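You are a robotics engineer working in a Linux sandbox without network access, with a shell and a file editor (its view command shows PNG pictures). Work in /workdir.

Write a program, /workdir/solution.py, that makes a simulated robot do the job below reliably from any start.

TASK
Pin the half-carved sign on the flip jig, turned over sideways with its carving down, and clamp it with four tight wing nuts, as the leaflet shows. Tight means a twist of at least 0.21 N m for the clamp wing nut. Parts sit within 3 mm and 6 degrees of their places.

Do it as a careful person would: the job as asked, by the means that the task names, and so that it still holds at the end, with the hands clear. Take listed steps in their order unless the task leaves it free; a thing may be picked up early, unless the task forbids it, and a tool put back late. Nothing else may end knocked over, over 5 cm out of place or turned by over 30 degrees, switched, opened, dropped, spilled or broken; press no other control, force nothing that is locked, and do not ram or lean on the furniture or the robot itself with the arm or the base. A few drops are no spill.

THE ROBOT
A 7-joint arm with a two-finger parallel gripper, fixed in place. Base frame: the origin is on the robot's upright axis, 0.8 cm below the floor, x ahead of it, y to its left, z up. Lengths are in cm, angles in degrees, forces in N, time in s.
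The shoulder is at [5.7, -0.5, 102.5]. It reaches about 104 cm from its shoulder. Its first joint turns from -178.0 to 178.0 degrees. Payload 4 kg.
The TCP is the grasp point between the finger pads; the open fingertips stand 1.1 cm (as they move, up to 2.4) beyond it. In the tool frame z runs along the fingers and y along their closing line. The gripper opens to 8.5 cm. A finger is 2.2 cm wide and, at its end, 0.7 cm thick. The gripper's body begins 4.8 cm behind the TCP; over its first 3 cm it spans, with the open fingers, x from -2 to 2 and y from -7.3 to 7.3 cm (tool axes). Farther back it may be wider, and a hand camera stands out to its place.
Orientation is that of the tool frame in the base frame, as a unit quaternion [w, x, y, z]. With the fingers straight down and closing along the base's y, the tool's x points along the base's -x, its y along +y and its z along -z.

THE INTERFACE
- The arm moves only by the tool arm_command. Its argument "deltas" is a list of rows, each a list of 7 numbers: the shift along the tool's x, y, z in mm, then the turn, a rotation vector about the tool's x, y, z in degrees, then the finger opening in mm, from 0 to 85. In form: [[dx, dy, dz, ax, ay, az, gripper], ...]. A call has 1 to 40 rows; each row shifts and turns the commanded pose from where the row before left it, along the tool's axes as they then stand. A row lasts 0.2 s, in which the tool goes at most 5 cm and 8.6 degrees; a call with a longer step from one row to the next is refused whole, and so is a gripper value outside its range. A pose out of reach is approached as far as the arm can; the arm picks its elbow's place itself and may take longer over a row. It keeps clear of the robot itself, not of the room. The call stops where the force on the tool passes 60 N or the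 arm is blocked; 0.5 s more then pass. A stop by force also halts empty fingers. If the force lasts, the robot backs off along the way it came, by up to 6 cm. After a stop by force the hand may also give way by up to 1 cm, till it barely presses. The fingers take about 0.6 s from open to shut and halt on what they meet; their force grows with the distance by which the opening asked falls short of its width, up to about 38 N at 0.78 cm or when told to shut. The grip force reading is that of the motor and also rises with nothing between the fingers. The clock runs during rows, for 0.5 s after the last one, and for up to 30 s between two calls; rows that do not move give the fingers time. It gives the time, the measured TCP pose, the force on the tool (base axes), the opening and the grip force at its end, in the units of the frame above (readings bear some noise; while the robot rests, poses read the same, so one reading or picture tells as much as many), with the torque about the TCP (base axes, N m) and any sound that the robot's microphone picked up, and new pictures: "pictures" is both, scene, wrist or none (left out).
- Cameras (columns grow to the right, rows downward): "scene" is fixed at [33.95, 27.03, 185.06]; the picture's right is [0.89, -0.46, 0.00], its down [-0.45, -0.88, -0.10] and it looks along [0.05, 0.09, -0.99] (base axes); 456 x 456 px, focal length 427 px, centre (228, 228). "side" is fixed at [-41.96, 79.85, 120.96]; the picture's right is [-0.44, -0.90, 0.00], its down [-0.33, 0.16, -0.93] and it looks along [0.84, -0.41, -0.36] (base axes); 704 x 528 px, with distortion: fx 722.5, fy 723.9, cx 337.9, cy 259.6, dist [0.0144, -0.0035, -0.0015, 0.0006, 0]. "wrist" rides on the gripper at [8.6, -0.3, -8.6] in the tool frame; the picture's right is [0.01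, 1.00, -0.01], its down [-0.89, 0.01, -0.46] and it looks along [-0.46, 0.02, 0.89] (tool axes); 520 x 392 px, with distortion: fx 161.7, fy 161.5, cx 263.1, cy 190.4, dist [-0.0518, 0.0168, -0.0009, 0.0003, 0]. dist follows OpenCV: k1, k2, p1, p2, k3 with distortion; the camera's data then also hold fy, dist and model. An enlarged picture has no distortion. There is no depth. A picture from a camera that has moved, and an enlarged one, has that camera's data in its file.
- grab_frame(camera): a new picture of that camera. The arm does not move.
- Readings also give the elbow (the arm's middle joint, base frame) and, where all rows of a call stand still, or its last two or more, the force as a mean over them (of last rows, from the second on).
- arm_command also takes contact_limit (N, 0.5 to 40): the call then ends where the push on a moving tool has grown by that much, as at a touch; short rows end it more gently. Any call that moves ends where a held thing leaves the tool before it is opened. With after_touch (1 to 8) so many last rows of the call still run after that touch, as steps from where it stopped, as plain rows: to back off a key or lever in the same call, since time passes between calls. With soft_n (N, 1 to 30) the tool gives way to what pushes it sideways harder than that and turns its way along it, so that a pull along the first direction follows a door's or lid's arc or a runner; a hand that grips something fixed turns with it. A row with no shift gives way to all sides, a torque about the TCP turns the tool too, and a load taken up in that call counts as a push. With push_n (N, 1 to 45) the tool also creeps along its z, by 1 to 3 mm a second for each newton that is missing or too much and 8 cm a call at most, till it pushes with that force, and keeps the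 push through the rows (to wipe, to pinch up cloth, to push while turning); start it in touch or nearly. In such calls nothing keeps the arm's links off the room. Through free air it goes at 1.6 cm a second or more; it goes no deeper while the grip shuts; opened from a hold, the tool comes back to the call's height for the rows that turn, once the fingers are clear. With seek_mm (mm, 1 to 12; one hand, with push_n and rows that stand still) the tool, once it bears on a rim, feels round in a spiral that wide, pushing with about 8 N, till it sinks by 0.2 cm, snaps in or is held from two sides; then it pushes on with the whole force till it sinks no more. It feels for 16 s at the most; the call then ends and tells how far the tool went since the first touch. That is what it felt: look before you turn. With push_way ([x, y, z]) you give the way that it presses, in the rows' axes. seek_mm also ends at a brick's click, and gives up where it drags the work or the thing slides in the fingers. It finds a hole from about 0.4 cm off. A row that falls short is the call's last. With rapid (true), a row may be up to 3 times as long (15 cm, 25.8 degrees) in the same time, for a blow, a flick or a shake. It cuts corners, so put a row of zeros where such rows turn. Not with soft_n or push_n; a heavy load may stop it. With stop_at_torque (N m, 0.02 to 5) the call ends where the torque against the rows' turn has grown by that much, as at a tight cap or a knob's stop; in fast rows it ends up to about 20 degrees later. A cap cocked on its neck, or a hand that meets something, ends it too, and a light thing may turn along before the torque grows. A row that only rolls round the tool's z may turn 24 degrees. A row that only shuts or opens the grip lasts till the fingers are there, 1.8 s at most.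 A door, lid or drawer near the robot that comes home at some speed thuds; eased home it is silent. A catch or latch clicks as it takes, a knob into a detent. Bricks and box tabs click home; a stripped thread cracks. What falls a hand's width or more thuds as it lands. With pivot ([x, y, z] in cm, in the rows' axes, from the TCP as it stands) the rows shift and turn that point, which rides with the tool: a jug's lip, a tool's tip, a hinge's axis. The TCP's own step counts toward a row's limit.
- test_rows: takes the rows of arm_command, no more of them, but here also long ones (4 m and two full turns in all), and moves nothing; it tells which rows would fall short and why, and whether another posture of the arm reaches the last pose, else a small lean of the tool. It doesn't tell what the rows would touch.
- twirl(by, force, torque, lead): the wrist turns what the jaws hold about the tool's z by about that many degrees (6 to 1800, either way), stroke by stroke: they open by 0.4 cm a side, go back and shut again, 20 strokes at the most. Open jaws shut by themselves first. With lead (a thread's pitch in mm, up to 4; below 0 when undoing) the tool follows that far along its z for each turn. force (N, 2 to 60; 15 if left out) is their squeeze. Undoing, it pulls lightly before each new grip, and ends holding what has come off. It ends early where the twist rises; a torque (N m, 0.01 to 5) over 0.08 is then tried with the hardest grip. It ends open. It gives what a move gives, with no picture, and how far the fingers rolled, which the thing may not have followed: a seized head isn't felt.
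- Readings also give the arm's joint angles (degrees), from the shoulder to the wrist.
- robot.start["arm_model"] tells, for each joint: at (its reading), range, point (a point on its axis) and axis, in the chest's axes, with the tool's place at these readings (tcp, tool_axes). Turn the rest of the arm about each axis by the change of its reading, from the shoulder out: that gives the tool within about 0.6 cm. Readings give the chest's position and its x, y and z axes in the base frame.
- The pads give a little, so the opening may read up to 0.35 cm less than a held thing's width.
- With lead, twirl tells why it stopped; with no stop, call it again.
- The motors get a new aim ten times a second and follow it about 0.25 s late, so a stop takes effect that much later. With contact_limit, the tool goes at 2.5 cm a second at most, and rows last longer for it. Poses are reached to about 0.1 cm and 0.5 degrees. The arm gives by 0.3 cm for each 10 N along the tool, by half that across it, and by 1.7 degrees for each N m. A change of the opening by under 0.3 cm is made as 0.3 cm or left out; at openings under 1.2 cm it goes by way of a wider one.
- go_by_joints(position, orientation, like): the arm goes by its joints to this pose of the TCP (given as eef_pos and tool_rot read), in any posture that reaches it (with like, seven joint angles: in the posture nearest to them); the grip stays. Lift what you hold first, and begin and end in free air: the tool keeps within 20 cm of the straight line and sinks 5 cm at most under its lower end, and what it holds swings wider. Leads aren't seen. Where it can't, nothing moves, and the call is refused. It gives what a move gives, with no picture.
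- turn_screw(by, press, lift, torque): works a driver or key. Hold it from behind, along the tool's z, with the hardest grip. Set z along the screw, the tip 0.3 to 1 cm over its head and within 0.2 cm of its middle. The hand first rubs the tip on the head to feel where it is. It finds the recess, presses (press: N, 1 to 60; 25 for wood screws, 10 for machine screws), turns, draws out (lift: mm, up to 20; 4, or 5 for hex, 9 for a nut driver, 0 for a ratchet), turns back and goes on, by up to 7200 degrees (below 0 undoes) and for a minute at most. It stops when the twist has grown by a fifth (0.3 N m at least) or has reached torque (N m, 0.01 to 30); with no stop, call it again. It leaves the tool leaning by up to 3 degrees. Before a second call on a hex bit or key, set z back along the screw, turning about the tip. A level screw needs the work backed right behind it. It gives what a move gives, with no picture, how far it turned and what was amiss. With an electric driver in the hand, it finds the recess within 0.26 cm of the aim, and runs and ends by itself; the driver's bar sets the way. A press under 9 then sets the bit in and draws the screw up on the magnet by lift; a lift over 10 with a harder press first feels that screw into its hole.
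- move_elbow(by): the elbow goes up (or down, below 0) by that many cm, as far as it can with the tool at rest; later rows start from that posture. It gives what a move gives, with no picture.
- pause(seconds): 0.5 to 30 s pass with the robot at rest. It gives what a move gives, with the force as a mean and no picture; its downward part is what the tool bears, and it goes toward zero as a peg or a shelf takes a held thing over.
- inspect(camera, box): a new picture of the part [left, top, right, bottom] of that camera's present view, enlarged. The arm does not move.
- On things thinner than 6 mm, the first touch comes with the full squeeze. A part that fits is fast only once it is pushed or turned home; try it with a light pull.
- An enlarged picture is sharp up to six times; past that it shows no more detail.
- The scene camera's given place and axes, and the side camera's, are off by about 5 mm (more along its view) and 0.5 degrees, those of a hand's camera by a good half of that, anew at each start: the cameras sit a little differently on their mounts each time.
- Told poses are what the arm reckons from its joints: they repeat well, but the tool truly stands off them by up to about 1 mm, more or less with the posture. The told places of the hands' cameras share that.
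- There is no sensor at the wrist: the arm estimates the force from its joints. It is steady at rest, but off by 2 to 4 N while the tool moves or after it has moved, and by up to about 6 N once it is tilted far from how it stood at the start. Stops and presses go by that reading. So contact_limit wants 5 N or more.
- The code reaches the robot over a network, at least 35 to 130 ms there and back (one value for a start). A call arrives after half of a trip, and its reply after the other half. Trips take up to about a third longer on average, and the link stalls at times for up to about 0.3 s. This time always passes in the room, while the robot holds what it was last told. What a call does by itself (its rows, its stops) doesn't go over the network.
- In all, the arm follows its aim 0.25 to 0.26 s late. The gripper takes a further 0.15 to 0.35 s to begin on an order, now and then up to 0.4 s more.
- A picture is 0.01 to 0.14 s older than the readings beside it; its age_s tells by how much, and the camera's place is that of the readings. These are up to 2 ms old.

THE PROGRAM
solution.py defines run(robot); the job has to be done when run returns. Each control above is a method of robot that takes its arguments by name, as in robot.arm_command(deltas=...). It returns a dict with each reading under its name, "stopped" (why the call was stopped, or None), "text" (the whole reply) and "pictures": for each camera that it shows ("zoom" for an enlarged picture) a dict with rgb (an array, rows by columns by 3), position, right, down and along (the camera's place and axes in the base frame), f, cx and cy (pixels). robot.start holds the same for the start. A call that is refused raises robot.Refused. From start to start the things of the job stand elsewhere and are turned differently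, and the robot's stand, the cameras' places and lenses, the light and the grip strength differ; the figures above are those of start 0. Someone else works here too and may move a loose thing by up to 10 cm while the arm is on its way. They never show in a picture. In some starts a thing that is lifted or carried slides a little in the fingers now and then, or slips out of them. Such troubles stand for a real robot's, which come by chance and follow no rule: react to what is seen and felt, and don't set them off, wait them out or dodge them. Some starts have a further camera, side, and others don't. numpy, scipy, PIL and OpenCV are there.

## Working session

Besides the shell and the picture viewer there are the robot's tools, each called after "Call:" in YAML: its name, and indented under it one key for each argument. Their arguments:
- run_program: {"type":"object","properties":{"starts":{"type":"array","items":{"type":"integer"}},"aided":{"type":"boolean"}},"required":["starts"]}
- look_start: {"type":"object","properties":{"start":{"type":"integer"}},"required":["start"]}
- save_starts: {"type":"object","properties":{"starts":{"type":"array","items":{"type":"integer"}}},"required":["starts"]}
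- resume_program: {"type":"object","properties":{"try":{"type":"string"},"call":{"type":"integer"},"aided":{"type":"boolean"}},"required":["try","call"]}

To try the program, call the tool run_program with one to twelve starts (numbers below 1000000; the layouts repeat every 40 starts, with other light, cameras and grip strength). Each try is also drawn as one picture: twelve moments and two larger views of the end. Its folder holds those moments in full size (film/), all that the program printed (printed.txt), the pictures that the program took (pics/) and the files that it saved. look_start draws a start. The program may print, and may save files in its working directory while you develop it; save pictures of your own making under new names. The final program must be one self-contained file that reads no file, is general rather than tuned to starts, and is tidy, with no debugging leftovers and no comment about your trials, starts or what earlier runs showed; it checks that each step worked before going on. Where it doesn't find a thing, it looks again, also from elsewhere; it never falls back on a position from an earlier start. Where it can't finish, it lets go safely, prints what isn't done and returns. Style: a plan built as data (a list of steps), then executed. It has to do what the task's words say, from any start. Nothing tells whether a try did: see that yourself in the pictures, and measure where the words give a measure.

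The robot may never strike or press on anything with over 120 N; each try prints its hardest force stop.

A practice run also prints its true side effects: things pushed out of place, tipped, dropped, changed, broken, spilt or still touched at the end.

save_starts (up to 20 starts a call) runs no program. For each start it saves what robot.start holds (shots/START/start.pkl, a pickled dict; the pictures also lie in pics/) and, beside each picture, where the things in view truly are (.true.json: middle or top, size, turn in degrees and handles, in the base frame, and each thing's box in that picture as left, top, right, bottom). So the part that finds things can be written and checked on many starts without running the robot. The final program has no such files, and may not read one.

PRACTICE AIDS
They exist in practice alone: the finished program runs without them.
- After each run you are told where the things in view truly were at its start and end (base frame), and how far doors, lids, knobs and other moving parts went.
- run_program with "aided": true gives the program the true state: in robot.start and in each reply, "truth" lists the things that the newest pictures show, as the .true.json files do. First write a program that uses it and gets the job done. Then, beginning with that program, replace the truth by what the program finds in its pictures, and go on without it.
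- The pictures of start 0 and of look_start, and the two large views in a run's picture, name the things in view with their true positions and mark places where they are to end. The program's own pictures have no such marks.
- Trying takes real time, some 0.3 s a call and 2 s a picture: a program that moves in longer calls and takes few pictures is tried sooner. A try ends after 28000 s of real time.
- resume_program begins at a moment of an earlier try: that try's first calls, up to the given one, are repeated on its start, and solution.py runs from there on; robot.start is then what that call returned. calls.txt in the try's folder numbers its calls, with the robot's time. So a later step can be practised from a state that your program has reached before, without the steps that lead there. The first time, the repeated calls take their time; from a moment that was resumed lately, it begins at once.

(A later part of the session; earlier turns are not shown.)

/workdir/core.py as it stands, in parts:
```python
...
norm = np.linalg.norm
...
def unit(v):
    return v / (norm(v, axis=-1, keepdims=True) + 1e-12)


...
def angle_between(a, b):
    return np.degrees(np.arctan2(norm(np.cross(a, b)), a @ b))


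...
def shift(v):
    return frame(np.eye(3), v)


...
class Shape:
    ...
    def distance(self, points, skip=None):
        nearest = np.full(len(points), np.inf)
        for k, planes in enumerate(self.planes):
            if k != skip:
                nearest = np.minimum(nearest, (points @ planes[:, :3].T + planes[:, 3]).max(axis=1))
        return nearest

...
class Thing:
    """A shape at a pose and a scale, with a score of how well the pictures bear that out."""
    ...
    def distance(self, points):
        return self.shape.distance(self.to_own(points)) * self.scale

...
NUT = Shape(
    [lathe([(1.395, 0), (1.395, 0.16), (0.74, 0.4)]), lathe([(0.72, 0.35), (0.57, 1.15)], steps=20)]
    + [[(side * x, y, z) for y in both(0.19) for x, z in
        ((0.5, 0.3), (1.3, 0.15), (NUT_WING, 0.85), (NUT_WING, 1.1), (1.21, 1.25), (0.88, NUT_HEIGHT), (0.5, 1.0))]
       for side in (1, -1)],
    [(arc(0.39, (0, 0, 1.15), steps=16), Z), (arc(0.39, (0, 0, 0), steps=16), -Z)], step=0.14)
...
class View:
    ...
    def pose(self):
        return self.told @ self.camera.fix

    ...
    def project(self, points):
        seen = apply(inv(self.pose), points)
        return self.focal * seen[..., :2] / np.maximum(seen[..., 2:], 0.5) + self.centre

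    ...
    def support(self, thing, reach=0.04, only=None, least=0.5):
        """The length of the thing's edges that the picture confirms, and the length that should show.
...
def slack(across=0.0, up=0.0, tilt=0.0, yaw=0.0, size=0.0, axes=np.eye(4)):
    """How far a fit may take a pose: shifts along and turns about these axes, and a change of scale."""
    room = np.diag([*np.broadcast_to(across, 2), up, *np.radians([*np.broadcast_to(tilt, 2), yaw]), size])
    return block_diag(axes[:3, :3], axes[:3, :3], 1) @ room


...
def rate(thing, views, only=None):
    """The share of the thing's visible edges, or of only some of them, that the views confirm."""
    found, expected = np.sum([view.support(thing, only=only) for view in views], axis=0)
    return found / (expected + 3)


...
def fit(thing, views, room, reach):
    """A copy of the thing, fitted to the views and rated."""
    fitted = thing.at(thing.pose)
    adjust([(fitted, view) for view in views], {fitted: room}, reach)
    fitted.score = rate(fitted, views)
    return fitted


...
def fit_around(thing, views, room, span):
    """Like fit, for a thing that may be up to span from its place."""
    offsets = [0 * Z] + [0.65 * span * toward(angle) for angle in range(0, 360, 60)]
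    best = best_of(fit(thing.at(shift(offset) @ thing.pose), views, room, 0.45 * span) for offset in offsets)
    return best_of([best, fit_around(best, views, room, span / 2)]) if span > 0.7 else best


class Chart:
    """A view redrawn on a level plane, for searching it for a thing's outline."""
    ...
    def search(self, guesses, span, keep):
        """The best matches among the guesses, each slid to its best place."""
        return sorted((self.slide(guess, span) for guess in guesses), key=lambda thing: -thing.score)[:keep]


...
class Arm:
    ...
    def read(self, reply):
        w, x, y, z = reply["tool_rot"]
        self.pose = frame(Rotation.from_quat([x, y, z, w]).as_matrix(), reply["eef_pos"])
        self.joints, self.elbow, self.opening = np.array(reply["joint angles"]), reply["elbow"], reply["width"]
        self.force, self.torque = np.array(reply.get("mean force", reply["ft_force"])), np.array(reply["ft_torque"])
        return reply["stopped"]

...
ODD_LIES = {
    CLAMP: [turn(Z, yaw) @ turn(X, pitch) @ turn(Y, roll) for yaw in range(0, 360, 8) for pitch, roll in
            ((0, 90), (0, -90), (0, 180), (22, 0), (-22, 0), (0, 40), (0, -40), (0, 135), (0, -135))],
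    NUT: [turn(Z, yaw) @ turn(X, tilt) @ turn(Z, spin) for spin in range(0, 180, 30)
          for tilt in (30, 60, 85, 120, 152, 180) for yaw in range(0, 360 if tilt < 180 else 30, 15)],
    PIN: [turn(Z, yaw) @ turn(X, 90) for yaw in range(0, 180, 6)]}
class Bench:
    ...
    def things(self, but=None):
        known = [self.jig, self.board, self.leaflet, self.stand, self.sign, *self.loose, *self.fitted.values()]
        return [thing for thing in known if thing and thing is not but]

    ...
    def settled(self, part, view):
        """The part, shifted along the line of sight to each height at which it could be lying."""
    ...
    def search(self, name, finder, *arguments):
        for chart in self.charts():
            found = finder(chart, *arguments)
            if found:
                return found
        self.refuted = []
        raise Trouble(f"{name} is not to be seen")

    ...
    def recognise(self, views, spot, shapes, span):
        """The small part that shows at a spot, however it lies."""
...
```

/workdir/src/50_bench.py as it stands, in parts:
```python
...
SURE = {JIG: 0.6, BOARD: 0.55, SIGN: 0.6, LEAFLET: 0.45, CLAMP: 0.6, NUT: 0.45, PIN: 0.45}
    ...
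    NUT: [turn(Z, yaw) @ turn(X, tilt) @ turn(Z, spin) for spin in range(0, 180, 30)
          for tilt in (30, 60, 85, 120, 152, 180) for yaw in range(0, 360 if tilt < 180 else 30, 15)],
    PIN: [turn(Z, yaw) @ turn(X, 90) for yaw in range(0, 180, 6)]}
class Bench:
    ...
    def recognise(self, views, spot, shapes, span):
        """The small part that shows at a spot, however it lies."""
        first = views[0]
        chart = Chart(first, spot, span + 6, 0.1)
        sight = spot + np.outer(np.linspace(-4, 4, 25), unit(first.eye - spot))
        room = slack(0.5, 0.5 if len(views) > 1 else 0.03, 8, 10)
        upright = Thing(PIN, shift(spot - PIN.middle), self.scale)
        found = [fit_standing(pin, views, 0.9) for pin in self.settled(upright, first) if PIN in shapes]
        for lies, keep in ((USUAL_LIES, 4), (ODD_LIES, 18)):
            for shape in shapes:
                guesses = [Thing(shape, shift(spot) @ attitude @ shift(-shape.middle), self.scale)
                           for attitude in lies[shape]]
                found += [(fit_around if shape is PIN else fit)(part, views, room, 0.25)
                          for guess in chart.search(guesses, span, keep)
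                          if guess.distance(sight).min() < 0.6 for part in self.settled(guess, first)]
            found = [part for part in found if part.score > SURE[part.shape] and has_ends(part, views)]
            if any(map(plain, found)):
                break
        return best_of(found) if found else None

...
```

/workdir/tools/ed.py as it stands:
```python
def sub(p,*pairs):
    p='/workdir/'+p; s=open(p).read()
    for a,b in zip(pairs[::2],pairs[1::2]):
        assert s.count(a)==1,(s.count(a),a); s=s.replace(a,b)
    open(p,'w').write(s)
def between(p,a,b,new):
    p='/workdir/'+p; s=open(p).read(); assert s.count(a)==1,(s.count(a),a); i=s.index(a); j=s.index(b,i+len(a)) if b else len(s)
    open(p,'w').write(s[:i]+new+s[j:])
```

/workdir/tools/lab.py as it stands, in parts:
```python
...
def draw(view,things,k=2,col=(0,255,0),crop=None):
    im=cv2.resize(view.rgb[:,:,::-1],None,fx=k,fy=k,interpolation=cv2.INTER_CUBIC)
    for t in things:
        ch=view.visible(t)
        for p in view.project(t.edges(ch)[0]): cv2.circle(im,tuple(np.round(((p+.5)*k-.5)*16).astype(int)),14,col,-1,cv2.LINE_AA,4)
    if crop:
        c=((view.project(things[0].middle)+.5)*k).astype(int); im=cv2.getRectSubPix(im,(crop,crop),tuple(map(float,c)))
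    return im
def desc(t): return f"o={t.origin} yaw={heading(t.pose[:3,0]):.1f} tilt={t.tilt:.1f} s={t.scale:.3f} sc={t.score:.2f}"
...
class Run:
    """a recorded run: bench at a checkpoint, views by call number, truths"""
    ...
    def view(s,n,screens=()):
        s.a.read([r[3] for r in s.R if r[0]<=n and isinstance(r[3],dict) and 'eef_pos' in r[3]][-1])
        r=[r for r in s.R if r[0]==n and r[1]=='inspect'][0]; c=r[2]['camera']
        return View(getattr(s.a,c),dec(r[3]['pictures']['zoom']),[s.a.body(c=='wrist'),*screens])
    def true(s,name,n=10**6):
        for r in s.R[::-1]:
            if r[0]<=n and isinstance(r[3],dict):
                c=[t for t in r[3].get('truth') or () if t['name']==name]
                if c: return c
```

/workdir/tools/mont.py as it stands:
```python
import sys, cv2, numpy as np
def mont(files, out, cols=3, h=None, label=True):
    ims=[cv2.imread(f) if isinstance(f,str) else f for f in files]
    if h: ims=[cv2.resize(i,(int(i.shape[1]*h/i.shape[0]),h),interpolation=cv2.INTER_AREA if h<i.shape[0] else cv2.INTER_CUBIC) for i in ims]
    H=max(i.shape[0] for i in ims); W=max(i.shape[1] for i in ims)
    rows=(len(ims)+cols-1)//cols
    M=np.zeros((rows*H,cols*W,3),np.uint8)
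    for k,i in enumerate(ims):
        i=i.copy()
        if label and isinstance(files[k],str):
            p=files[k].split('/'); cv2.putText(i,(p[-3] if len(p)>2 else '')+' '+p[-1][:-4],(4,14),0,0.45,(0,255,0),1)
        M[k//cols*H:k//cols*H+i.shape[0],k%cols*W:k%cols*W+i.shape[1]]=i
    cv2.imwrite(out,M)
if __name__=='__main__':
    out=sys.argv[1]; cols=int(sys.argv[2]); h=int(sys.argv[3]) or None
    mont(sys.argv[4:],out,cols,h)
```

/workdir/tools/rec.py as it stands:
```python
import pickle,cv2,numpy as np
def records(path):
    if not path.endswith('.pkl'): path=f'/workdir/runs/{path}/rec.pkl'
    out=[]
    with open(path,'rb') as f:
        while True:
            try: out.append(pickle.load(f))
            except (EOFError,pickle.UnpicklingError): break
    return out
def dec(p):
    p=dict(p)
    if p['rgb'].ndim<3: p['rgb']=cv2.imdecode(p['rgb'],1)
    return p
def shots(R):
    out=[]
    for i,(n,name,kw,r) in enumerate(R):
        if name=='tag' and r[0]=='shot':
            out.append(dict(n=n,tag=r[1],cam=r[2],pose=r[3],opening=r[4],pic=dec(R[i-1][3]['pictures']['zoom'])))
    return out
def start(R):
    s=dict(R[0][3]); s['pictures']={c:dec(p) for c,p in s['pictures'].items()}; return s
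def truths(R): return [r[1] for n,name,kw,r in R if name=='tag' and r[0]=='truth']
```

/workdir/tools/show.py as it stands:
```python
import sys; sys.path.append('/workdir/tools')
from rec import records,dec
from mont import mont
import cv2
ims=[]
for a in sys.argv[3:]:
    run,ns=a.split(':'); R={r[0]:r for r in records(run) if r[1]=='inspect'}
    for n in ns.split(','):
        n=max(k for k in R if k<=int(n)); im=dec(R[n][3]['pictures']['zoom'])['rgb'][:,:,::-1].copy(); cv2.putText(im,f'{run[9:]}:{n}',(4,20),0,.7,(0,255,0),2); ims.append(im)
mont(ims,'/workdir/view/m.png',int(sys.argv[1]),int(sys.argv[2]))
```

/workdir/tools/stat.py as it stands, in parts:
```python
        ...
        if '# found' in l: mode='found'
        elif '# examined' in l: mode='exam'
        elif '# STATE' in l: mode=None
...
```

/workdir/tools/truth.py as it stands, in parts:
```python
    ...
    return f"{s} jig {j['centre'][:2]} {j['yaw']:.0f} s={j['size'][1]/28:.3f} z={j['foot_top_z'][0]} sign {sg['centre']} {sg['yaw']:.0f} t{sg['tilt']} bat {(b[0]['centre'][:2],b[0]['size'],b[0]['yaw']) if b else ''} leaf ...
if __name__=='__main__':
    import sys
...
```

```bash
cd /workdir && cat src/30_vision.py
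```

```text
# ---------------------------------------------------------------- pictures and model fitting

class Camera:
    """A camera, with the correction of its told pose and the doubt about that pose."""

    def __init__(self, name, picture, doubt):
        self.name, self.lens, self.doubt, self.fix = name, picture, doubt, np.eye(4)

    def window(self, pose, points):
        """The box round these points in the camera's whole picture, shaped like that picture."""
        lens = self.lens
        size = np.array(lens["rgb"].shape[1::-1], float)
        seen = apply(inv(pose @ self.fix), points)
        flat = np.clip(seen[:, :2] / np.maximum(seen[:, 2:], 1), -2, 2)
        square = np.sum(flat ** 2, axis=1, keepdims=True)
        k1, k2 = lens.get("dist", (0, 0))[:2]
        pixels = np.clip(lens["f"] * flat * (1 + k1 * square + k2 * square ** 2) + (lens["cx"], lens["cy"]), 0, size)
        half = size * np.clip((np.ptp(pixels, axis=0) / size).max(), 1 / 6, 0.98) / 2
        middle = np.clip((pixels.min(0) + pixels.max(0)) / 2, half, size - half)
        return [round(float(v)) for v in (*(middle - half), *(middle + half))]


def told_pose(picture):
    axes = np.column_stack([picture["right"], picture["down"], picture["along"]])
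    return frame(Rotation.from_matrix(axes).as_matrix(), picture["position"])


def sample(image, pixels):
    pixels = pixels.astype(np.float32)
    return cv2.remap(image, pixels[..., 0], pixels[..., 1], cv2.INTER_LINEAR, borderMode=cv2.BORDER_REPLICATE)


def edge_strength(slope):
    """How surely a slope of log colour per pixel is an edge, from 0 to 1."""
    return np.clip((slope - 0.008) / 0.03, 0, 1) * (0.7 + 0.3 * np.minimum(slope / 0.2, 1))


class View:
    """A picture without distortion; screens are things that may hide others in it."""

    def __init__(self, camera, picture, screens=()):
        self.camera, self.told, self.screens = camera, told_pose(picture), list(screens)
        self.focal, self.centre = picture["f"], np.array([picture["cx"], picture["cy"]]) - 0.5
        self.tone = cv2.GaussianBlur(np.log(picture["rgb"].astype(np.float32) + 25), (0, 0), 0.8)
        self.size = np.array(self.tone.shape[1::-1])
        light = np.exp(self.tone[::3])
        self.grain = np.median(norm(light[:, 2:] - light[:, :-2], axis=2)) / 2

    @property
    def pose(self):
        return self.told @ self.camera.fix

    @property
    def eye(self):
        return self.pose[:3, 3]

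    def project(self, points):
        seen = apply(inv(self.pose), points)
        return self.focal * seen[..., :2] / np.maximum(seen[..., 2:], 0.5) + self.centre

    def shows(self, points):
        pixels = self.project(points)
        return np.all((pixels > 3) & (pixels < self.size - 4), axis=-1)

    def without_shadows(self):
        """A copy in which changes of hue count for much more than changes of brightness."""
        view = copy(self)
        view.tone = 3 * self.tone - 2.75 * self.tone.mean(axis=2, keepdims=True)
        return view

    def colours(self, points):
        return sample(self.tone, self.project(points)[None])[0]

    def at_height(self, points, height):
        """Where the lines of sight through these points pass that height."""
        return self.eye + (points - self.eye) * (height - self.eye[2]) / (points[..., 2:] - self.eye[2])

    def visible(self, thing, screened=True):
        chosen = thing.seen_from(self.eye, self.screens if screened else ())
        return chosen[self.shows(thing.edges(chosen)[0])]

    def find_edges(self, points, tangents, reach):
        """For each model edge point: its normal in the picture, and the offset along that normal
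        and the strength of the likeliest picture edge within about reach cm of it."""
        pixels = self.project(points)
        along = unit(self.project(points + 0.01 * tangents) - pixels)
        normals = along[:, ::-1] * (1, -1)
        spread = max(1.2, reach * self.focal / np.median(norm(points - self.eye, axis=1)))
        steps = np.arange(-int(2 * spread) - 3, int(2 * spread) + 4)
        line = pixels[:, None] + steps[:, None] * normals[:, None]
        strips = [sample(self.tone, line + aside * along[:, None]) for aside in (-1.5, 0, 1.5)]
        light = np.exp(sum(strips) / 3)
        rise = norm(light[:, 2:] - light[:, :-2], axis=2) / 2
        slope = (rise - self.grain) / light[:, 1:-1].mean(axis=2) - norm(strips[2] - strips[0], axis=2)[:, 1:-1] / 3
        before, here, after = rise[:, :-2], rise[:, 1:-1], rise[:, 2:]
        strength = edge_strength(slope[:, 1:-1]) * ((here >= before) & (here > after))
        offset = steps[2:-2] + np.clip((after - before) / (2 * (2 * here - before - after) + 1e-6), -0.5, 0.5)
        best = np.arange(len(points)), np.argmax(strength * np.exp(-0.5 * (offset / spread) ** 2), axis=1)
        return normals, offset[best], strength[best], spread

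    def support(self, thing, reach=0.04, only=None, least=0.5):
        """The length of the thing's edges that the picture confirms, and the length that should show.
        However much is screened, the latter is at least this share of what would show otherwise."""
        share = thing.shape.share * (1 if only is None else only)
        chosen, least = self.visible(thing), least * share[self.visible(thing, screened=False)].sum()
        if len(chosen) == 0:
            return 0.0, least
        _, offset, strength, spread = self.find_edges(*thing.edges(chosen), reach)
        return share[chosen] @ (strength * np.exp(-0.5 * (offset / spread) ** 2)), max(share[chosen].sum(), least)


def slack(across=0.0, up=0.0, tilt=0.0, yaw=0.0, size=0.0, axes=np.eye(4)):
    """How far a fit may take a pose: shifts along and turns about these axes, and a change of scale."""
    room = np.diag([*np.broadcast_to(across, 2), up, *np.radians([*np.broadcast_to(tilt, 2), yaw]), size])
    return block_diag(axes[:3, :3], axes[:3, :3], 1) @ room


def nudge(step):
    return frame(cv2.Rodrigues(step[3:6])[0], step[:3])


def adjust(sightings, loose, reach):
    """Fit model edges to pictures. Sightings are (thing, view) pairs; loose gives the slack of
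    each thing or camera that may change; reach is how far off the edges may be at first."""
    column = {item: 7 * k for k, item in enumerate(loose)}
    room = block_diag(*loose.values())
    total = np.zeros(len(room))
    for count, width in enumerate([*np.geomspace(reach, 0.03, 7), 0.02, 0.02]):
        if count % 3 == 0:
            visible = [view.visible(thing) for thing, view in sightings]
        matrix, vector = np.eye(len(room)), -total
        for (thing, view), chosen in zip(sightings, visible):
            if len(chosen) < 4:
                continue
            points, tangents = thing.edges(chosen)
            normals, offset, strength, spread = view.find_edges(points, tangents, width)
            seen = apply(inv(view.pose), points)
            pull = np.column_stack([normals, -np.sum(normals * seen[:, :2], axis=1) / seen[:, 2]])
            pull *= view.focal / seen[:, 2:]
            rows = np.zeros((len(points), len(room)))
            if thing in column:
                push, lever = pull @ view.pose[:3, :3].T, points - thing.origin
                rows[:, column[thing]:][:, :7] = np.column_stack([push, np.cross(lever, push), np.sum(lever * push, 1)])
            if view.camera in column:
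                rows[:, column[view.camera]:][:, :6] = -np.column_stack([pull, np.cross(seen, pull)])
            rows = rows @ room
            weight = strength / (1 + (1.5 * offset / spread) ** 2) ** 2 * min(1.0, 150 / len(points))
            matrix = matrix + rows.T @ (rows * weight[:, None])
            vector = vector + rows.T @ (weight * offset)
        change = np.linalg.solve(matrix, vector)
        total = total + change
        for item, k in column.items():
            step = (room @ change)[k:k + 7]
            if isinstance(item, Camera):
                item.fix = item.fix @ nudge(step)
            else:
                item.pose = shift(item.origin) @ nudge(step) @ shift(-item.origin) @ item.pose
                item.scale *= 1 + step[6]


def rate(thing, views, only=None):
    """The share of the thing's visible edges, or of only some of them, that the views confirm."""
    found, expected = np.sum([view.support(thing, only=only) for view in views], axis=0)
    return found / (expected + 3)


def is_missing(thing, views, share, only=None):
    """Whether the thing should show in some of the views, and none confirms this share of its edges."""
    supports = [view.support(thing, only=only, least=0) for view in views]
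    return max((found / expected for found, expected in supports if expected > 25), default=1) < share


def fit(thing, views, room, reach):
    """A copy of the thing, fitted to the views and rated."""
    fitted = thing.at(thing.pose)
    adjust([(fitted, view) for view in views], {fitted: room}, reach)
    fitted.score = rate(fitted, views)
    return fitted


def best_of(things):
    return max(things, key=lambda thing: thing.score)


def fit_around(thing, views, room, span):
    """Like fit, for a thing that may be up to span from its place."""
    offsets = [0 * Z] + [0.65 * span * toward(angle) for angle in range(0, 360, 60)]
    best = best_of(fit(thing.at(shift(offset) @ thing.pose), views, room, 0.45 * span) for offset in offsets)
    return best_of([best, fit_around(best, views, room, span / 2)]) if span > 0.7 else best


class Chart:
    """A view redrawn on a level plane, for searching it for a thing's outline."""

    DIRECTIONS = 12

    def __init__(self, view, middle, half, cell, smear=0.7):
        self.view, self.middle, self.cell, self.count = view, middle, cell, int(half / cell)
        steps = np.arange(-self.count, self.count + 1) * cell
        self.points = middle + steps[None, :, None] * X + steps[:, None, None] * Y
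        blur = 0.35 * cell * view.focal / norm(middle - view.eye)
        self.tone = sample(cv2.GaussianBlur(view.tone, (0, 0), blur), view.project(self.points))
        self.shown = view.shows(self.points)
        gx, gy = (cv2.Sobel(self.tone, -1, *order, scale=1 / 8) for order in ((1, 0), (0, 1)))
        across = [norm(gx * way[1] - gy * way[0], axis=2).astype(np.float32)
                  for way in map(toward, np.arange(self.DIRECTIONS) * 180 / self.DIRECTIONS)]
        clean = [edge_strength((slope - 2.5 * across[k - self.DIRECTIONS // 2]) / 2) for k, slope in enumerate(across)]
        self.layers = np.array([cv2.GaussianBlur(layer * self.shown, (0, 0), smear) for layer in clean])

    def flatten(self, points):
        """Chart cells (column, row) at which these points show."""
        return (self.view.at_height(points, self.middle[2]) - self.middle)[:, :2] / self.cell + self.count

    def layers_of(self, points, tangents):
        """The numbers of the layers in which edges through these points with these tangents show."""
        ways = self.flatten(points + 0.01 * tangents) - self.flatten(points)
        return np.round(heading(ways.T) * self.DIRECTIONS / 180).astype(int) % self.DIRECTIONS

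    def clear_of(self, things):
        """The cells that show something other than these things."""
        clear = self.shown.astype(np.uint8)
        for thing in things:
            outline = cv2.convexHull(self.flatten(thing.corners).round().astype(np.int32))
            cv2.polylines(cv2.fillConvexPoly(clear, outline, 0), [outline], True, 0, 2)
        return clear.astype(bool)

    def peaks(self, values, blur, apart, floor=0.0):
        """The places where the values peak, highest first."""
        values = cv2.GaussianBlur(values.astype(np.float32), (0, 0), blur / self.cell)
        while values.max() > floor:
            u, v = cv2.minMaxLoc(values)[3]
            cv2.circle(values, (u, v), round(apart / self.cell), 0, -1)
            yield self.points[v, u]

    def slide(self, thing, span):
        """A copy of the thing, slid level by up to span to where its outline matches best."""
        chosen = thing.seen_from(self.view.eye)
        lengths = np.cumsum(thing.shape.share[chosen] ** 2)
        points, tangents = thing.edges(chosen[np.searchsorted(lengths, np.linspace(0, lengths[-1], 110)[:-1])])
        cells = self.flatten(points)
        reach = int(span / self.cell)
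        total = np.zeros((2 * reach + 1,) * 2, np.float32)
        for (u, v), k in zip(np.round(cells).astype(int), self.layers_of(points, tangents)):
            if reach <= min(u, v) and max(u, v) <= 2 * self.count - reach:
                total += self.layers[k][v - reach:v + reach + 1, u - reach:u + reach + 1]
        _, peak, _, (u, v) = cv2.minMaxLoc(total)
        height = (self.view.eye[2] - points[:, 2].mean()) / (self.view.eye[2] - self.middle[2])
        found = thing.at(shift(np.array([u - reach, v - reach, 0]) * self.cell * height) @ thing.pose)
        found.score = peak / len(cells)
        return found

    def matches(self, things, offsets):
        """For each thing at each offset, how much of its outline shows where nothing screens it."""
        hand, *others = self.view.screens
        clear = self.clear_of(others) & ~hand.hides(self.points.reshape(-1, 3), self.view.eye).reshape(self.shown.shape)
        evidence = (self.layers - 0.1) * cv2.erode(clear.astype(np.uint8), np.ones((7, 7)), borderValue=0)
        totals = []
        for thing in things:
            points, tangents = thing.edges(thing.seen_from(self.view.eye))
            cells = self.flatten((points + offsets[:, None]).reshape(-1, 3)).round().astype(int)
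            u, v = cells.clip(0, 2 * self.count).T.reshape(2, len(offsets), -1)
            totals.append(evidence[self.layers_of(points, tangents), v, u].sum(axis=1))
        return np.array(totals)

    def search(self, guesses, span, keep):
        """The best matches among the guesses, each slid to its best place."""
        return sorted((self.slide(guess, span) for guess in guesses), key=lambda thing: -thing.score)[:keep]
```

```bash
cd /workdir && python3 tools/show.py 3 390 036_start69:487,489,1623,1625,2166,2168; grep -n -E "CHECK nut" runs/036_start69/log.txt | head -12
```

```text
21:[94] # CHECK nut sc=0.74 tilt=0.4/0 ERR [-0.07  0.03 -0.04] -0
22:[94] # CHECK nut sc=0.69 tilt=0.4/0 ERR [ 0.03 -0.06 -0.06] 0
24:[94] # CHECK nut sc=0.59 tilt=0.7/0 ERR [-0.06  0.01 -0.04] -0
27:[94] # CHECK nut sc=0.46 tilt=58.7/128 ERR [-0.13  0.13  0.76] -174
349:[402] # CHECK nut sc=0.73 tilt=1.4/0 ERR [ 0.01  0.07 -0.05] 0
441:[489] # CHECK nut sc=0.24 tilt=60.5/128 ERR [-0.01 -0.02  0.14] -176
453:[581] # CHECK nut sc=0.75 tilt=0.4/0 ERR [-0.07  0.04 -0.04] -0
454:[581] # CHECK nut sc=0.59 tilt=0.7/0 ERR [-0.06  0.01 -0.04] -0
461:[587] # CHECK nut sc=0.75 tilt=1.3/0 ERR [-0.06 -0.   -0.01] 0
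479:[605] # CHECK nut sc=0.77 tilt=1.6/0 ERR [ 0.01 -0.01 -0.04] 0
563:[684] # CHECK nut sc=0.77 tilt=1.6/0 ERR [-0.05 -0.03 -0.04] 0
581:[702] # CHECK nut sc=0.72 tilt=1.5/0 ERR [-0.01  0.05 -0.05] 0
```

View /workdir/view/m.png

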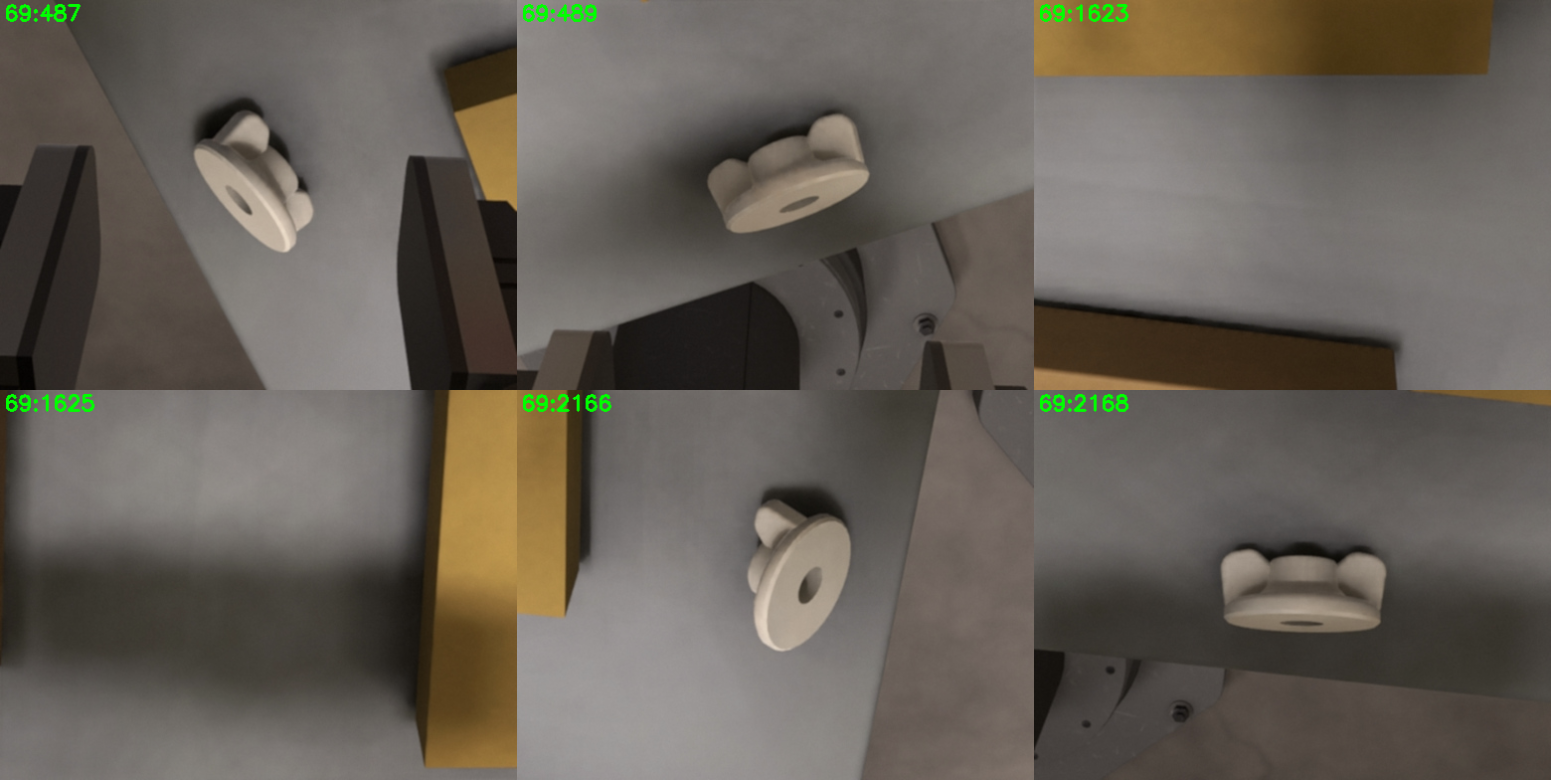

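```bash
cd /workdir && cat > /tmp/r1.py <<'EOF'
exec(open('/workdir/tools/lab.py').read())
R=Run('036_start69',482); b=R.b
part=[p for p in b.loose if p.shape is NUT and p.tilt>30][0]; print(desc(part))
views=[R.view(n,b.things(part)) for n in (487,489)]
R2=Run('036_start69',2168); tr=[p for p in R2.b.loose if p.shape is NUT][0]; print(desc(tr))
room=slack(0.5, 0.5, 8, 10)
t=fit_around(tr,views,room,.6); print('true',desc(t),[rate(t,[v]) for v in views],has_ends(t,views))
he=has_ends
def has_ends(p,v):
    r=he(p,v); print('  cand',desc(p),r); return r
for order in (views,views[::-1]):
    o=b.recognise(order,part.middle,[NUT],2); print(o and desc(o))
    first=order[0]; spot=part.middle
    chart=Chart(first,spot,8,.1); sight = spot + np.outer(np.linspace(-4, 4, 25), unit(first.eye - spot))
    guesses = [Thing(NUT, shift(spot) @ attitude @ shift(-NUT.middle), b.scale) for attitude in ODD_LIES[NUT]]
    S=chart.search(guesses,2,1000)
    for k,g in enumerate(S):
        if k<18 or angle_between(g.pose[:3,2],t.pose[:3,2])<15 and abs(g.pose[:3,0]@t.pose[:3,0])>.95: print(k,desc(g),g.distance(sight).min(),[round(fit(p,order,room,.25).score,2) for p in b.settled(g,first)])
mont([draw(v,[t],2) for v in views],'/workdir/view/m.png',2,600)
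EOF
python3 /tmp/r1.py
```

```text
o=[50.133  2.242 75.728] yaw=-46.1 tilt=58.7 s=0.993 sc=0.46
o=[50.168  2.424 75.808] yaw=132.1 tilt=121.1 s=0.993 sc=0.58
true o=[50.096  2.236 75.678] yaw=129.5 tilt=128.4 s=0.993 sc=0.60 [np.float64(0.6009427865535842), np.float64(0.5797859982150173)] True
None
0 o=[49.821  3.065 76.003] yaw=-47.9 tilt=85.0 s=0.993 sc=0.34 -0.15619133996210413 [np.float64(0.23)]
1 o=[49.821  3.065 76.003] yaw=135.0 tilt=85.0 s=0.993 sc=0.33 -0.1557321590191288 [np.float64(0.23)]
2 o=[50.653  3.501 75.738] yaw=-43.9 tilt=60.0 s=0.993 sc=0.32 -0.22499328664494006 [np.float64(0.27)]
3 o=[49.621  2.806 76.003] yaw=-62.9 tilt=85.0 s=0.993 sc=0.31 -0.283279877038681 [np.float64(0.18)]
4 o=[50.318  3.949 76.378] yaw=-31.1 tilt=120.0 s=0.993 sc=0.31 -0.10884491192046589 [np.float64(0.16)]
5 o=[49.821  3.066 76.003] yaw=-135.0 tilt=85.0 s=0.993 sc=0.29 -0.15536414289795303 [np.float64(0.19)]
6 o=[49.685  2.729 76.378] yaw=-28.9 tilt=120.0 s=0.993 sc=0.29 -0.20474480224816247 [np.float64(0.25)]
7 o=[49.721  2.677 76.624] yaw=120.0 tilt=152.0 s=0.993 sc=0.29 -0.24558924518770214 [np.float64(0.25)]
8 o=[49.788  2.653 76.624] yaw=105.0 tilt=152.0 s=0.993 sc=0.29 -0.3639255429272553 [np.float64(0.21)]
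9 o=[50.039  2.986 76.003] yaw=126.4 tilt=85.0 s=0.993 sc=0.28 -0.14237257177788887 [np.float64(0.19)]
10 o=[49.821  3.167 76.003] yaw=137.9 tilt=85.0 s=0.993 sc=0.28 -0.17190860855670384 [np.float64(0.22)]
11 o=[49.988  2.551 76.378] yaw=-43.9 tilt=120.0 s=0.993 sc=0.28 -0.24578010428342376 [np.float64(0.42)]
12 o=[49.722  2.677 76.624] yaw=93.0 tilt=152.0 s=0.993 sc=0.28 -0.2506435221650882 [np.float64(0.24)]
13 o=[49.88   2.535 76.378] yaw=135.0 tilt=120.0 s=0.993 sc=0.28 -0.23232128658971818 [np.float64(0.27)]
14 o=[50.15   3.063 76.003] yaw=150.0 tilt=85.0 s=0.993 sc=0.28 -0.1892033249484143 [np.float64(0.17)]
15 o=[50.512  3.268 75.738] yaw=-34.1 tilt=60.0 s=0.993 sc=0.27 -0.1663051578098735 [np.float64(0.21)]
16 o=[49.523  2.805 76.003] yaw=-68.6 tilt=85.0 s=0.993 sc=0.27 -0.2384352920274822 [np.float64(0.17)]
17 o=[49.821  3.065 76.003] yaw=-53.6 tilt=85.0 s=0.993 sc=0.27 -0.15606354661631788 [np.float64(0.21)]
48 o=[49.792  2.943 76.378] yaw=120.0 tilt=120.0 s=0.993 sc=0.25 -0.15374091257180356 [np.float64(0.43)]
None
0 o=[51.643  3.232 76.378] yaw=-19.1 tilt=120.0 s=0.993 sc=0.43 0.9427939462593433 [np.float64(0.14)]
1 o=[51.636  3.229 76.378] yaw=30.0 tilt=120.0 s=0.993 sc=0.42 0.9370099574932498 [np.float64(0.14)]
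2 o=[51.554  3.334 76.378] yaw=120.0 tilt=120.0 s=0.993 sc=0.42 0.9205582332952553 [np.float64(0.14)]
3 o=[51.548  3.331 76.378] yaw=79.1 tilt=120.0 s=0.993 sc=0.40 0.9151434987898204 [np.float64(0.14)]
4 o=[51.552  3.333 76.378] yaw=-43.9 tilt=120.0 s=0.993 sc=0.40 0.9185720863450177 [np.float64(0.14)]
5 o=[51.635  3.204 75.738] yaw=-60.0 tilt=60.0 s=0.993 sc=0.40 0.17089211121727851 [np.float64(0.19)]
6 o=[51.731  3.105 75.738] yaw=103.9 tilt=60.0 s=0.993 sc=0.39 0.2010124309362131 [np.float64(0.2)]
7 o=[51.554  3.334 76.378] yaw=103.9 tilt=120.0 s=0.993 sc=0.39 0.9208218412648443 [np.float64(0.15)]
8 o=[51.633  3.301 75.738] yaw=79.1 tilt=60.0 s=0.993 sc=0.37 0.21198028590055554 [np.float64(0.15)]
9 o=[51.532  3.3   75.738] yaw=30.0 tilt=60.0 s=0.993 sc=0.35 0.008886349315223275 [np.float64(0.18)]
10 o=[51.253  3.613 75.738] yaw=-45.0 tilt=60.0 s=0.993 sc=0.35 0.09904849138084575 [np.float64(0.16)]
11 o=[51.831  2.909 75.738] yaw=-43.9 tilt=60.0 s=0.993 sc=0.35 0.1270628247045739 [np.float64(0.17)]
12 o=[50.86   4.1   75.738] yaw=45.0 tilt=60.0 s=0.993 sc=0.34 0.15837359279950627 [np.float64(0.14)]
13 o=[51.533  3.3   75.738] yaw=-19.1 tilt=60.0 s=0.993 sc=0.33 0.11022209702703757 [np.float64(0.19)]
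14 o=[51.155  3.81  75.738] yaw=94.1 tilt=60.0 s=0.993 sc=0.33 0.12096903572861013 [np.float64(0.18)]
15 o=[51.253  3.613 75.738] yaw=118.9 tilt=60.0 s=0.993 sc=0.33 0.09873354402881214 [np.float64(0.17)]
16 o=[50.891  2.678 76.624] yaw=120.0 tilt=152.0 s=0.993 sc=0.33 -0.11119146736048785 [np.float64(0.25)]
17 o=[51.154  3.808 75.738] yaw=-28.9 tilt=60.0 s=0.993 sc=0.32 0.15774570745918484 [np.float64(0.18)]
29 o=[51.056  4.298 76.378] yaw=135.0 tilt=120.0 s=0.993 sc=0.30 1.0845084533764173 [np.float64(0.08)]
```

```bash
cd /workdir && cat src/20_models.py
```

```text
# ---------------------------------------------------------------- models, at scale 1

JIG_HEIGHT, RISER_HEIGHT, RISER_HALF_WIDTH = 5.66, 3.66, 5.6
STUD_HEIGHT = 2.73
STUDS = [(3.8, 10.0), (-3.8, -10.0), (-3.8, 10.0), (3.8, -10.0)]
HOLES = [(0.0, 6.6), (0.0, -6.6)]
ARROWS = np.array([(x, -10.2, -RISER_HEIGHT) for x in (-8.2, -7.75, 7.75, 8.2)])
SIGN_HALF = np.array([8.0, 7.5, 0.6])
PIN_LENGTH, PIN_DEPTH = 4.0, 1.4
CLAMP_HALF_WIDTH, CLAMP_HALF_LENGTH, CLAMP_STEP, CLAMP_HEIGHT = 1.475, 3.29, 1.24, 1.95
NUT_WING, NUT_HEIGHT = 1.44, 1.28
PITCH = 0.125
BOARD_HEIGHT = 1.7
BOARD_HOLES, BOARD_HOLE_DEPTH = [(4.5, -10.5), (-4.5, -10.5)], 1.2
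STAND_HEIGHT = 5.7
PAD_HALF_WIDTH = 1.1

JIG = Shape(
    [box(both(10), both(14), (-JIG_HEIGHT, -RISER_HEIGHT)), box(both(RISER_HALF_WIDTH), both(13.6), (-RISER_HEIGHT, 0))]
    + [lathe([(0.385, 0), (0.385, STUD_HEIGHT - 0.08), (0.315, STUD_HEIGHT)], x, y, 12) for x, y in STUDS],
    [(arc(0.3, (x, y, 0)), Z) for x, y in HOLES], step=0.5)

SIGN = Shape(
    [box(*map(both, SIGN_HALF))],
    [(arc(0.3, (x, y, side * 0.6), steps=16), side * Z) for x, y in HOLES for side in (1, -1)]
    + [(closed(np.vstack([arc(5.62, (0, -0.1, 0.6), 45, 135, 12), box([-6.8], (3.87, -5.45), [0.6]),
                          box([6.8], (-5.45, 3.87), [0.6])])), Z)]
    + [(np.array([(side * x, y, -0.6) for x, y in ((0, 3), (1.5, 0.35), (0.48, 0.35), (0.48, -3), (0, -3))]), -Z)
       for side in (1, -1)], step=0.3)

PIN = Shape([lathe([(0.225, 0), (0.295, 0.2), (0.295, PIN_LENGTH - 0.2), (0.225, PIN_LENGTH)], steps=16)], step=0.1)

CLAMP = Shape(
    [box(both(CLAMP_HALF_WIDTH), both(CLAMP_HALF_LENGTH), (CLAMP_STEP, CLAMP_HEIGHT)),
     box(both(CLAMP_HALF_WIDTH), (-2.79, 2.46), (0, CLAMP_STEP))],
    [(closed(np.vstack([arc(0.44, (0, 1.69, z), 0, 180, 8), arc(0.44, (0, -1.69, z), 180, 360, 8)])), normal)
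     for z, normal in ((CLAMP_HEIGHT, Z), (0, -Z))], step=0.17)

NUT = Shape(
    [lathe([(1.395, 0), (1.395, 0.16), (0.74, 0.4)]), lathe([(0.72, 0.35), (0.57, 1.15)], steps=20)]
    + [[(side * x, y, z) for y in both(0.19) for x, z in
        ((0.5, 0.3), (1.3, 0.15), (NUT_WING, 0.85), (NUT_WING, 1.1), (1.21, 1.25), (0.88, NUT_HEIGHT), (0.5, 1.0))]
       for side in (1, -1)],
    [(arc(0.39, (0, 0, 1.15), steps=16), Z), (arc(0.39, (0, 0, 0), steps=16), -Z)], step=0.14)

BOARD = Shape([box(both(10), both(13.5), (-BOARD_HEIGHT, 0))], step=0.6)

LEAFLET = Shape([[(x, y + back, z) for x in both(21) for y, z in ((0, 0.2), (15.4, 26.5)) for back in (0, 0.1)]], step=1.0)


def stand_shape(height, width=1.0, length=1.0):
    """The board with the two battens on which the sign lies."""
    solids = [box(both(6.5), both(8.5), (0, 0.31))] + [box(both(4.5), (3.1 * end, 4.9 * end), (0.31, 1)) for end in (1, -1)]
    return Shape([solid * (width, length, height) for solid in solids], step=0.5)


def fingertip(opening):
    """How far the fingertips stand beyond the TCP."""
    return np.sqrt(5.75 ** 2 - (opening / 2 - 0.55) ** 2) - 3.3


def finger_solids(opening):
    """The pad, its backing and the links of each finger, in the tool frame."""
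    inner, tip = opening / 2, fingertip(opening)
    knuckle, back = 6.1 + 0.135 * opening, -6.3 - 0.27 * opening
    outline = [(inner, tip - 3.8), (inner + 2.1, tip - 4.3), (inner + 2.5 + 0.06 * opening, tip - 4.8),
               (knuckle, back + 0.3), (knuckle, back - 0.4), (4.2, -9), (0, -9), (0, -4.8)]
    finger = [box(both(PAD_HALF_WIDTH), (inner, inner + 0.7), (tip - 3.75, tip)),
              box(both(0.75), (inner + 0.7, inner + 1.3), (tip - 4.2, tip - 0.55)),
              np.array([(x, y, z) for y, z in outline for x in both(1.45 if y > inner + 2 else 1.95)])]
    return [solid * (1, side, 1) for solid in finger for side in (1, -1)]


@lru_cache(maxsize=None)
def hand_shape(opening):
    """The gripper with its cameras and the wrist."""
    body = [lathe([(4.0, -9.3), (4.0, -25)], steps=10), lathe([(4.0, -25), (5.6, -29), (5.6, -35)], steps=8),
            box((-4.8, 11.8), both(2.2), (-12.8, -7.8)), box((3, 8.4), both(4.7), (-18, -14))]
    return Shape(finger_solids(opening) + body, step=1.5)


@lru_cache(maxsize=1)
def arm_shape(opening, *joints):
    """The hand and the links between these joints, which are points in the tool frame."""
    joint = box(*[both(5.5)] * 3)
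    return Shape(hand_shape(opening).solids + [np.vstack([joint + a, joint + b]) for a, b in zip(joints, joints[1:])], step=20)


@lru_cache(maxsize=None)
def fingers_shape(opening):
    return Shape(finger_solids(opening), step=1.5)


def pads_shape(opening):
    """The two finger pads in detail, as a mark for the hand camera."""
    tip, inner = fingertip(opening), opening / 2
    corner = arc(0.55, (PAD_HALF_WIDTH - 0.55, tip - 0.55, 0), 0, 90, 5)[:, :2]
    outline = [(side * x, z) for x, z in (*corner, (PAD_HALF_WIDTH, tip - 3.75)) for side in (1, -1)]
    return Shape([[(x, side * y, z) for x, z in outline for y in (inner, inner + 0.65)] for side in (1, -1)],
                 [(box([PAD_HALF_WIDTH], [side * (inner + 0.15)], (tip - 3.75, tip - 0.55)), X) for side in (1, -1)],
                 step=0.15)
```

```bash
cd /workdir && grep -h "CHECK nut" runs/03*/log.txt | sed -E 's/.*tilt=[0-9.]+\/([0-9]+).*/\1/' | sort -n | uniq -c | tr '\n' ';'; echo; grep -h "CHECK clamp" runs/03*/log.txt | sed -E 's/.*tilt=[0-9.]+\/([0-9]+).*/\1/' | sort -n | uniq -c | tr '\n' ';'; cat > /tmp/r2.py <<'EOF'
exec(open('/workdir/tools/lab.py').read())
ims=[]
for end in (1618,1934,1309):
    R=Run('036_start69',end); b=R.b; p=b.loose[-1]; print(desc(p))
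    sc=[]
    for n in range(end-82,end+1):
        try: v=R.view(n,b.things(p))
        except IndexError: continue
        sc.append((abs(rate(p,[v])-p.score),n))
    n=min(sc)[1]; print(n,min(sc)); v=R.view(n,b.things(p)); print(v.support(p), v.eye); ims.append(draw(v,[p],2))
mont(ims,'/workdir/view/m.png',3,400)
EOF
python3 /tmp/r2.py
```

```text
    828 0;      7 58;     10 61;      1 64;      3 65;      2 66;      8 68;      1 70;      2 83;     19 128;      2 154;
    701 0;     12 5;      6 20;      5 21;      5 22;     11 23;      5 24;      7 29;     33 90;      3 180;o=[54.891  9.642 76.189] yaw=120.3 tilt=147.5 s=0.993 sc=0.72
1618 (np.float64(1.9594040093884324e-05), 1618)
(np.float64(83.28363544558606), np.float64(113.14665912557767)) [ 26.907  57.073 111.194]
o=[56.251 10.465 76.158] yaw=86.1 tilt=147.4 s=0.993 sc=0.80
1934 (np.float64(0.0010038386306204794), 1934)
(np.float64(82.54073362576555), np.float64(99.75957112534931)) [ 26.929  56.993 111.315]
o=[43.416 36.893 75.22 ] yaw=-136.2 tilt=40.5 s=0.993 sc=0.47
1285 (np.float64(0.0008290364949961049), 1285)
(np.float64(62.89882167159788), np.float64(132.1552976281858)) [ 65.868  10.413 111.265]
```

View /workdir/view/m.png

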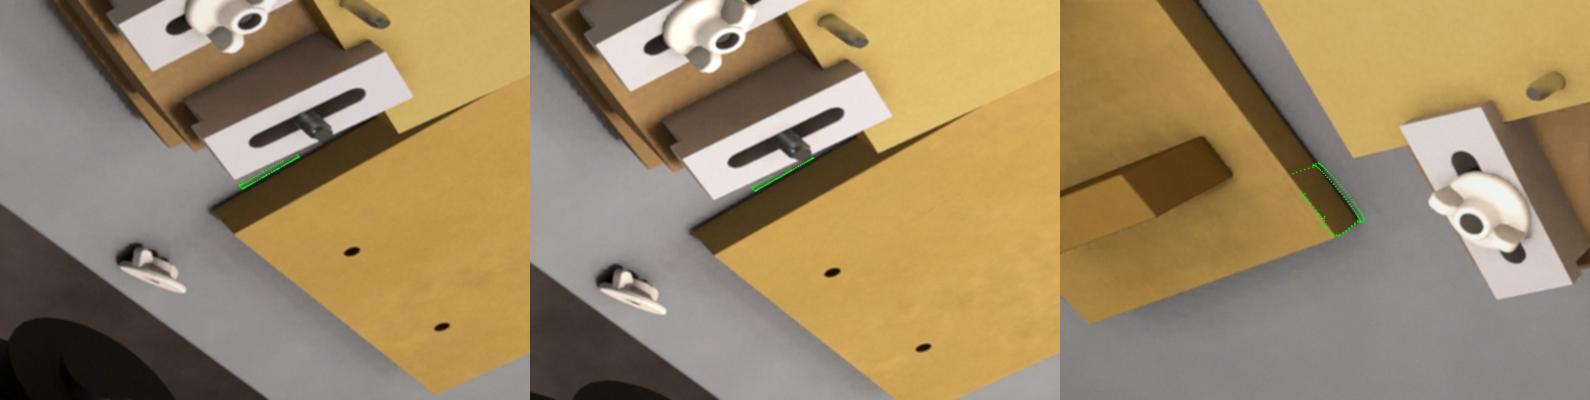

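```bash
cd /workdir && cat > /tmp/r3.py <<'EOF'
exec(open('/workdir/tools/lab.py').read())
import re
from multiprocessing import Pool
cases=[]
for f in sorted(glob.glob('runs/03*/log.txt')+glob.glob('runs/02[5-9]*/log.txt')):
    L=open(f).read().split('\n')
    for i,l in enumerate(L):
        if '# examined' in l and 'CHECK nut' in L[i+1]:
            m=re.search(r'tilt=([0-9.]+)/(\d+) ERR \[(.*)\]',L[i+1])
            if m and int(m[2])>20 and norm(np.array(m[3].split(),float))<1.5: cases.append((f.split('/')[1],int(l[1:l.index(']')]),int(m[2])))
def job(c):
    name,n,tilt=c
    try:
        R=Run(name,n-3); b=R.b
        ns=[r[0] for r in R.R if r[1]=='inspect' and r[0]<=n][-2:]
        v=R.view(ns[1]); part=min((p for p in b.loose if p.shape is NUT),key=lambda p:norm(v.project(p.middle)-v.size/2))
        views=[R.view(k,b.things(part)) for k in ns]
    except Exception as e: return f'{c} {e!r}'
    t=time.time(); out=[b.recognise(o,part.middle,[NUT],2) for o in (views,views[::-1])]
    return f'{c} '+' '.join(f'{o.tilt:.0f}/{o.score:.2f}' if o else 'NONE' for o in out)+f' t{time.time()-t:.0f}'
if __name__=='__main__':
  with Pool(2) as p:
    for s in p.map(job,cases,1): print(s)
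EOF
python3 /tmp/r3.py
```

```text
('028_start4', 185, 180) 179/0.79 179/0.80 t3
('028_start4', 991, 128) 127/0.73 127/0.72 t3
('030_start50', 715, 58) 57/0.57 56/0.56 t2
('031_start87', 677, 68) 65/0.65 66/0.63 t3
('031_start90', 586, 66) 63/0.53 61/0.51 t3
('032_start84', 607, 61) 62/0.54 57/0.56 t2
('032_start96', 556, 154) 154/0.73 154/0.73 t2
('033_start87', 144, 68) 67/0.60 65/0.60 t3
('033_start87', 162, 68) NONE NONE t1
('034_start87', 143, 68) 66/0.63 65/0.64 t3
('035_start127', 709, 65) NONE 59/0.47 t2
('035_start21', 712, 128) 125/0.52 NONE t2
('035_start29', 854, 128) 125/0.61 131/0.67 t2
('035_start29', 1250, 128) 127/0.51 124/0.52 t2
('035_start50', 570, 58) 56/0.59 56/0.57 t3
('036_start29', 782, 128) 125/0.53 125/0.53 t2
('036_start29', 884, 128) 125/0.55 125/0.55 t2
('036_start69', 489, 128) NONE NONE t2
('036_start69', 2168, 128) 121/0.53 123/0.54 t3
```

```bash
cd /workdir && cat > /tmp/e2.py <<'EOF'
exec(open('/workdir/tools/ed.py').read())
sub('src/50_bench.py',
"for tilt in (30, 60, 85, 120, 152, 180)","for tilt in (30, 62, 85, 127, 153, 180)",
'''                          for guess in chart.search(guesses, span, keep)
''','''                          for guess in chart.search(guesses, span, keep * len(views) ** 2)
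''',
'''            found = [part for part in found if part.score > SURE[part.shape] and has_ends(part, views)]
''','''            if len(views) > 1:
                found += [fit_around(part, views, room, 0.4) for part in sorted(found, key=lambda part: part.score)[-4:]]
            found = [part for part in found if part.score > SURE[part.shape] and has_ends(part, views)]
''')
EOF
python3 /tmp/e2.py && python3 /tmp/r3.py
```

```text
('028_start4', 185, 180) 179/0.80 179/0.80 t9
('028_start4', 991, 128) 128/0.74 128/0.74 t9
('030_start50', 715, 58) 54/0.62 123/0.68 t8
('031_start87', 677, 68) 65/0.65 65/0.65 t9
('031_start90', 586, 66) 63/0.53 63/0.53 t10
('032_start84', 607, 61) 58/0.56 57/0.56 t11
('032_start96', 556, 154) 154/0.73 154/0.73 t9
('033_start87', 144, 68) 67/0.61 65/0.60 t10
('033_start87', 162, 68) NONE NONE t4
('034_start87', 143, 68) 66/0.64 65/0.64 t10
('035_start127', 709, 65) 62/0.49 61/0.48 t8
('035_start21', 712, 128) 129/0.63 130/0.64 t9
('035_start29', 854, 128) 128/0.69 128/0.69 t8
('035_start29', 1250, 128) 129/0.59 129/0.59 t9
('035_start50', 570, 58) 123/0.71 123/0.70 t9
('036_start29', 782, 128) 128/0.58 128/0.58 t9
('036_start29', 884, 128) 129/0.62 131/0.63 t9
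('036_start69', 489, 128) 129/0.65 129/0.65 t10
('036_start69', 2168, 128) 127/0.62 127/0.62 t9
```

```bash
cd /workdir && cat > /tmp/r4.py <<'EOF'
exec(open('/workdir/tools/lab.py').read())
ims=[]
for name,n in (('035_start50',570),('033_start87',162)):
    R=Run(name,n-3); b=R.b
    ns=[r[0] for r in R.R if r[1]=='inspect' and r[0]<=n][-2:]
    v=R.view(ns[1]); part=min((p for p in b.loose if p.shape is NUT),key=lambda p:norm(v.project(p.middle)-v.size/2))
    views=[R.view(k,b.things(part)) for k in ns]
    o=b.recognise(views,part.middle,[NUT],2) or part
    print(desc(o),[t for t in R.true('clamp wing nut',n) if norm(np.array(t['centre'])-o.middle)<3])
    ims+=[draw(v,[o],2) for v in views]
mont(ims,'/workdir/view/m.png',2,500)
EOF
python3 /tmp/r4.py; grep -A3 "^\[570\]" runs/035_start50/log.txt | cut -c1-200
```

```text
o=[44.38 20.65 74.6 ] yaw=-14.6 tilt=123.1 s=1.024 sc=0.71 [{'name': 'clamp wing nut', 'centre': [44.2, 20.2, 75.0], 'size': [3.0, 2.4, 1.3], 'yaw': -174.0, 'tilt': 58, 'foot_top_z': [73.0, 76.9]}]
o=[67.377 -8.767 74.577] yaw=163.3 tilt=65.1 s=0.939 sc=0.58 []
[570] # examined [0.5  0.68]
[570] # CHECK nut sc=0.62 tilt=54.5/58 ERR [0.03 0.09 0.03] -176
[570] # STATE examined
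[571]    . arm 2  t=998.4/1200 [44.18, 20.26, 82.63] F [-0.5, -1.5, 2.2] M [0.16, -0.08, -0.16] w 4.29 q [39, 34, 16, 107, -14, 41, -71]  
[572]    . arm 3  t=999.6/1201 [44.17, 20.17, 90.0] F [-0.5, -1.9, 0.4] M [0.22, -0.01, 0.02] w 4.29 q [41, 26, 18, 103, -10, 53, -74]  
[573]    . arm 18  t=1006.3/1204 [42.71, 17.55, 90.05] F [-0.3, -1.9, 2.4] M [0.05, 0.23, -0.22] w 4.29 q [-46, 55, -87, 145, 123, 41, -101]  {'out of reach, approached as far as the arm can': 'row 14
```

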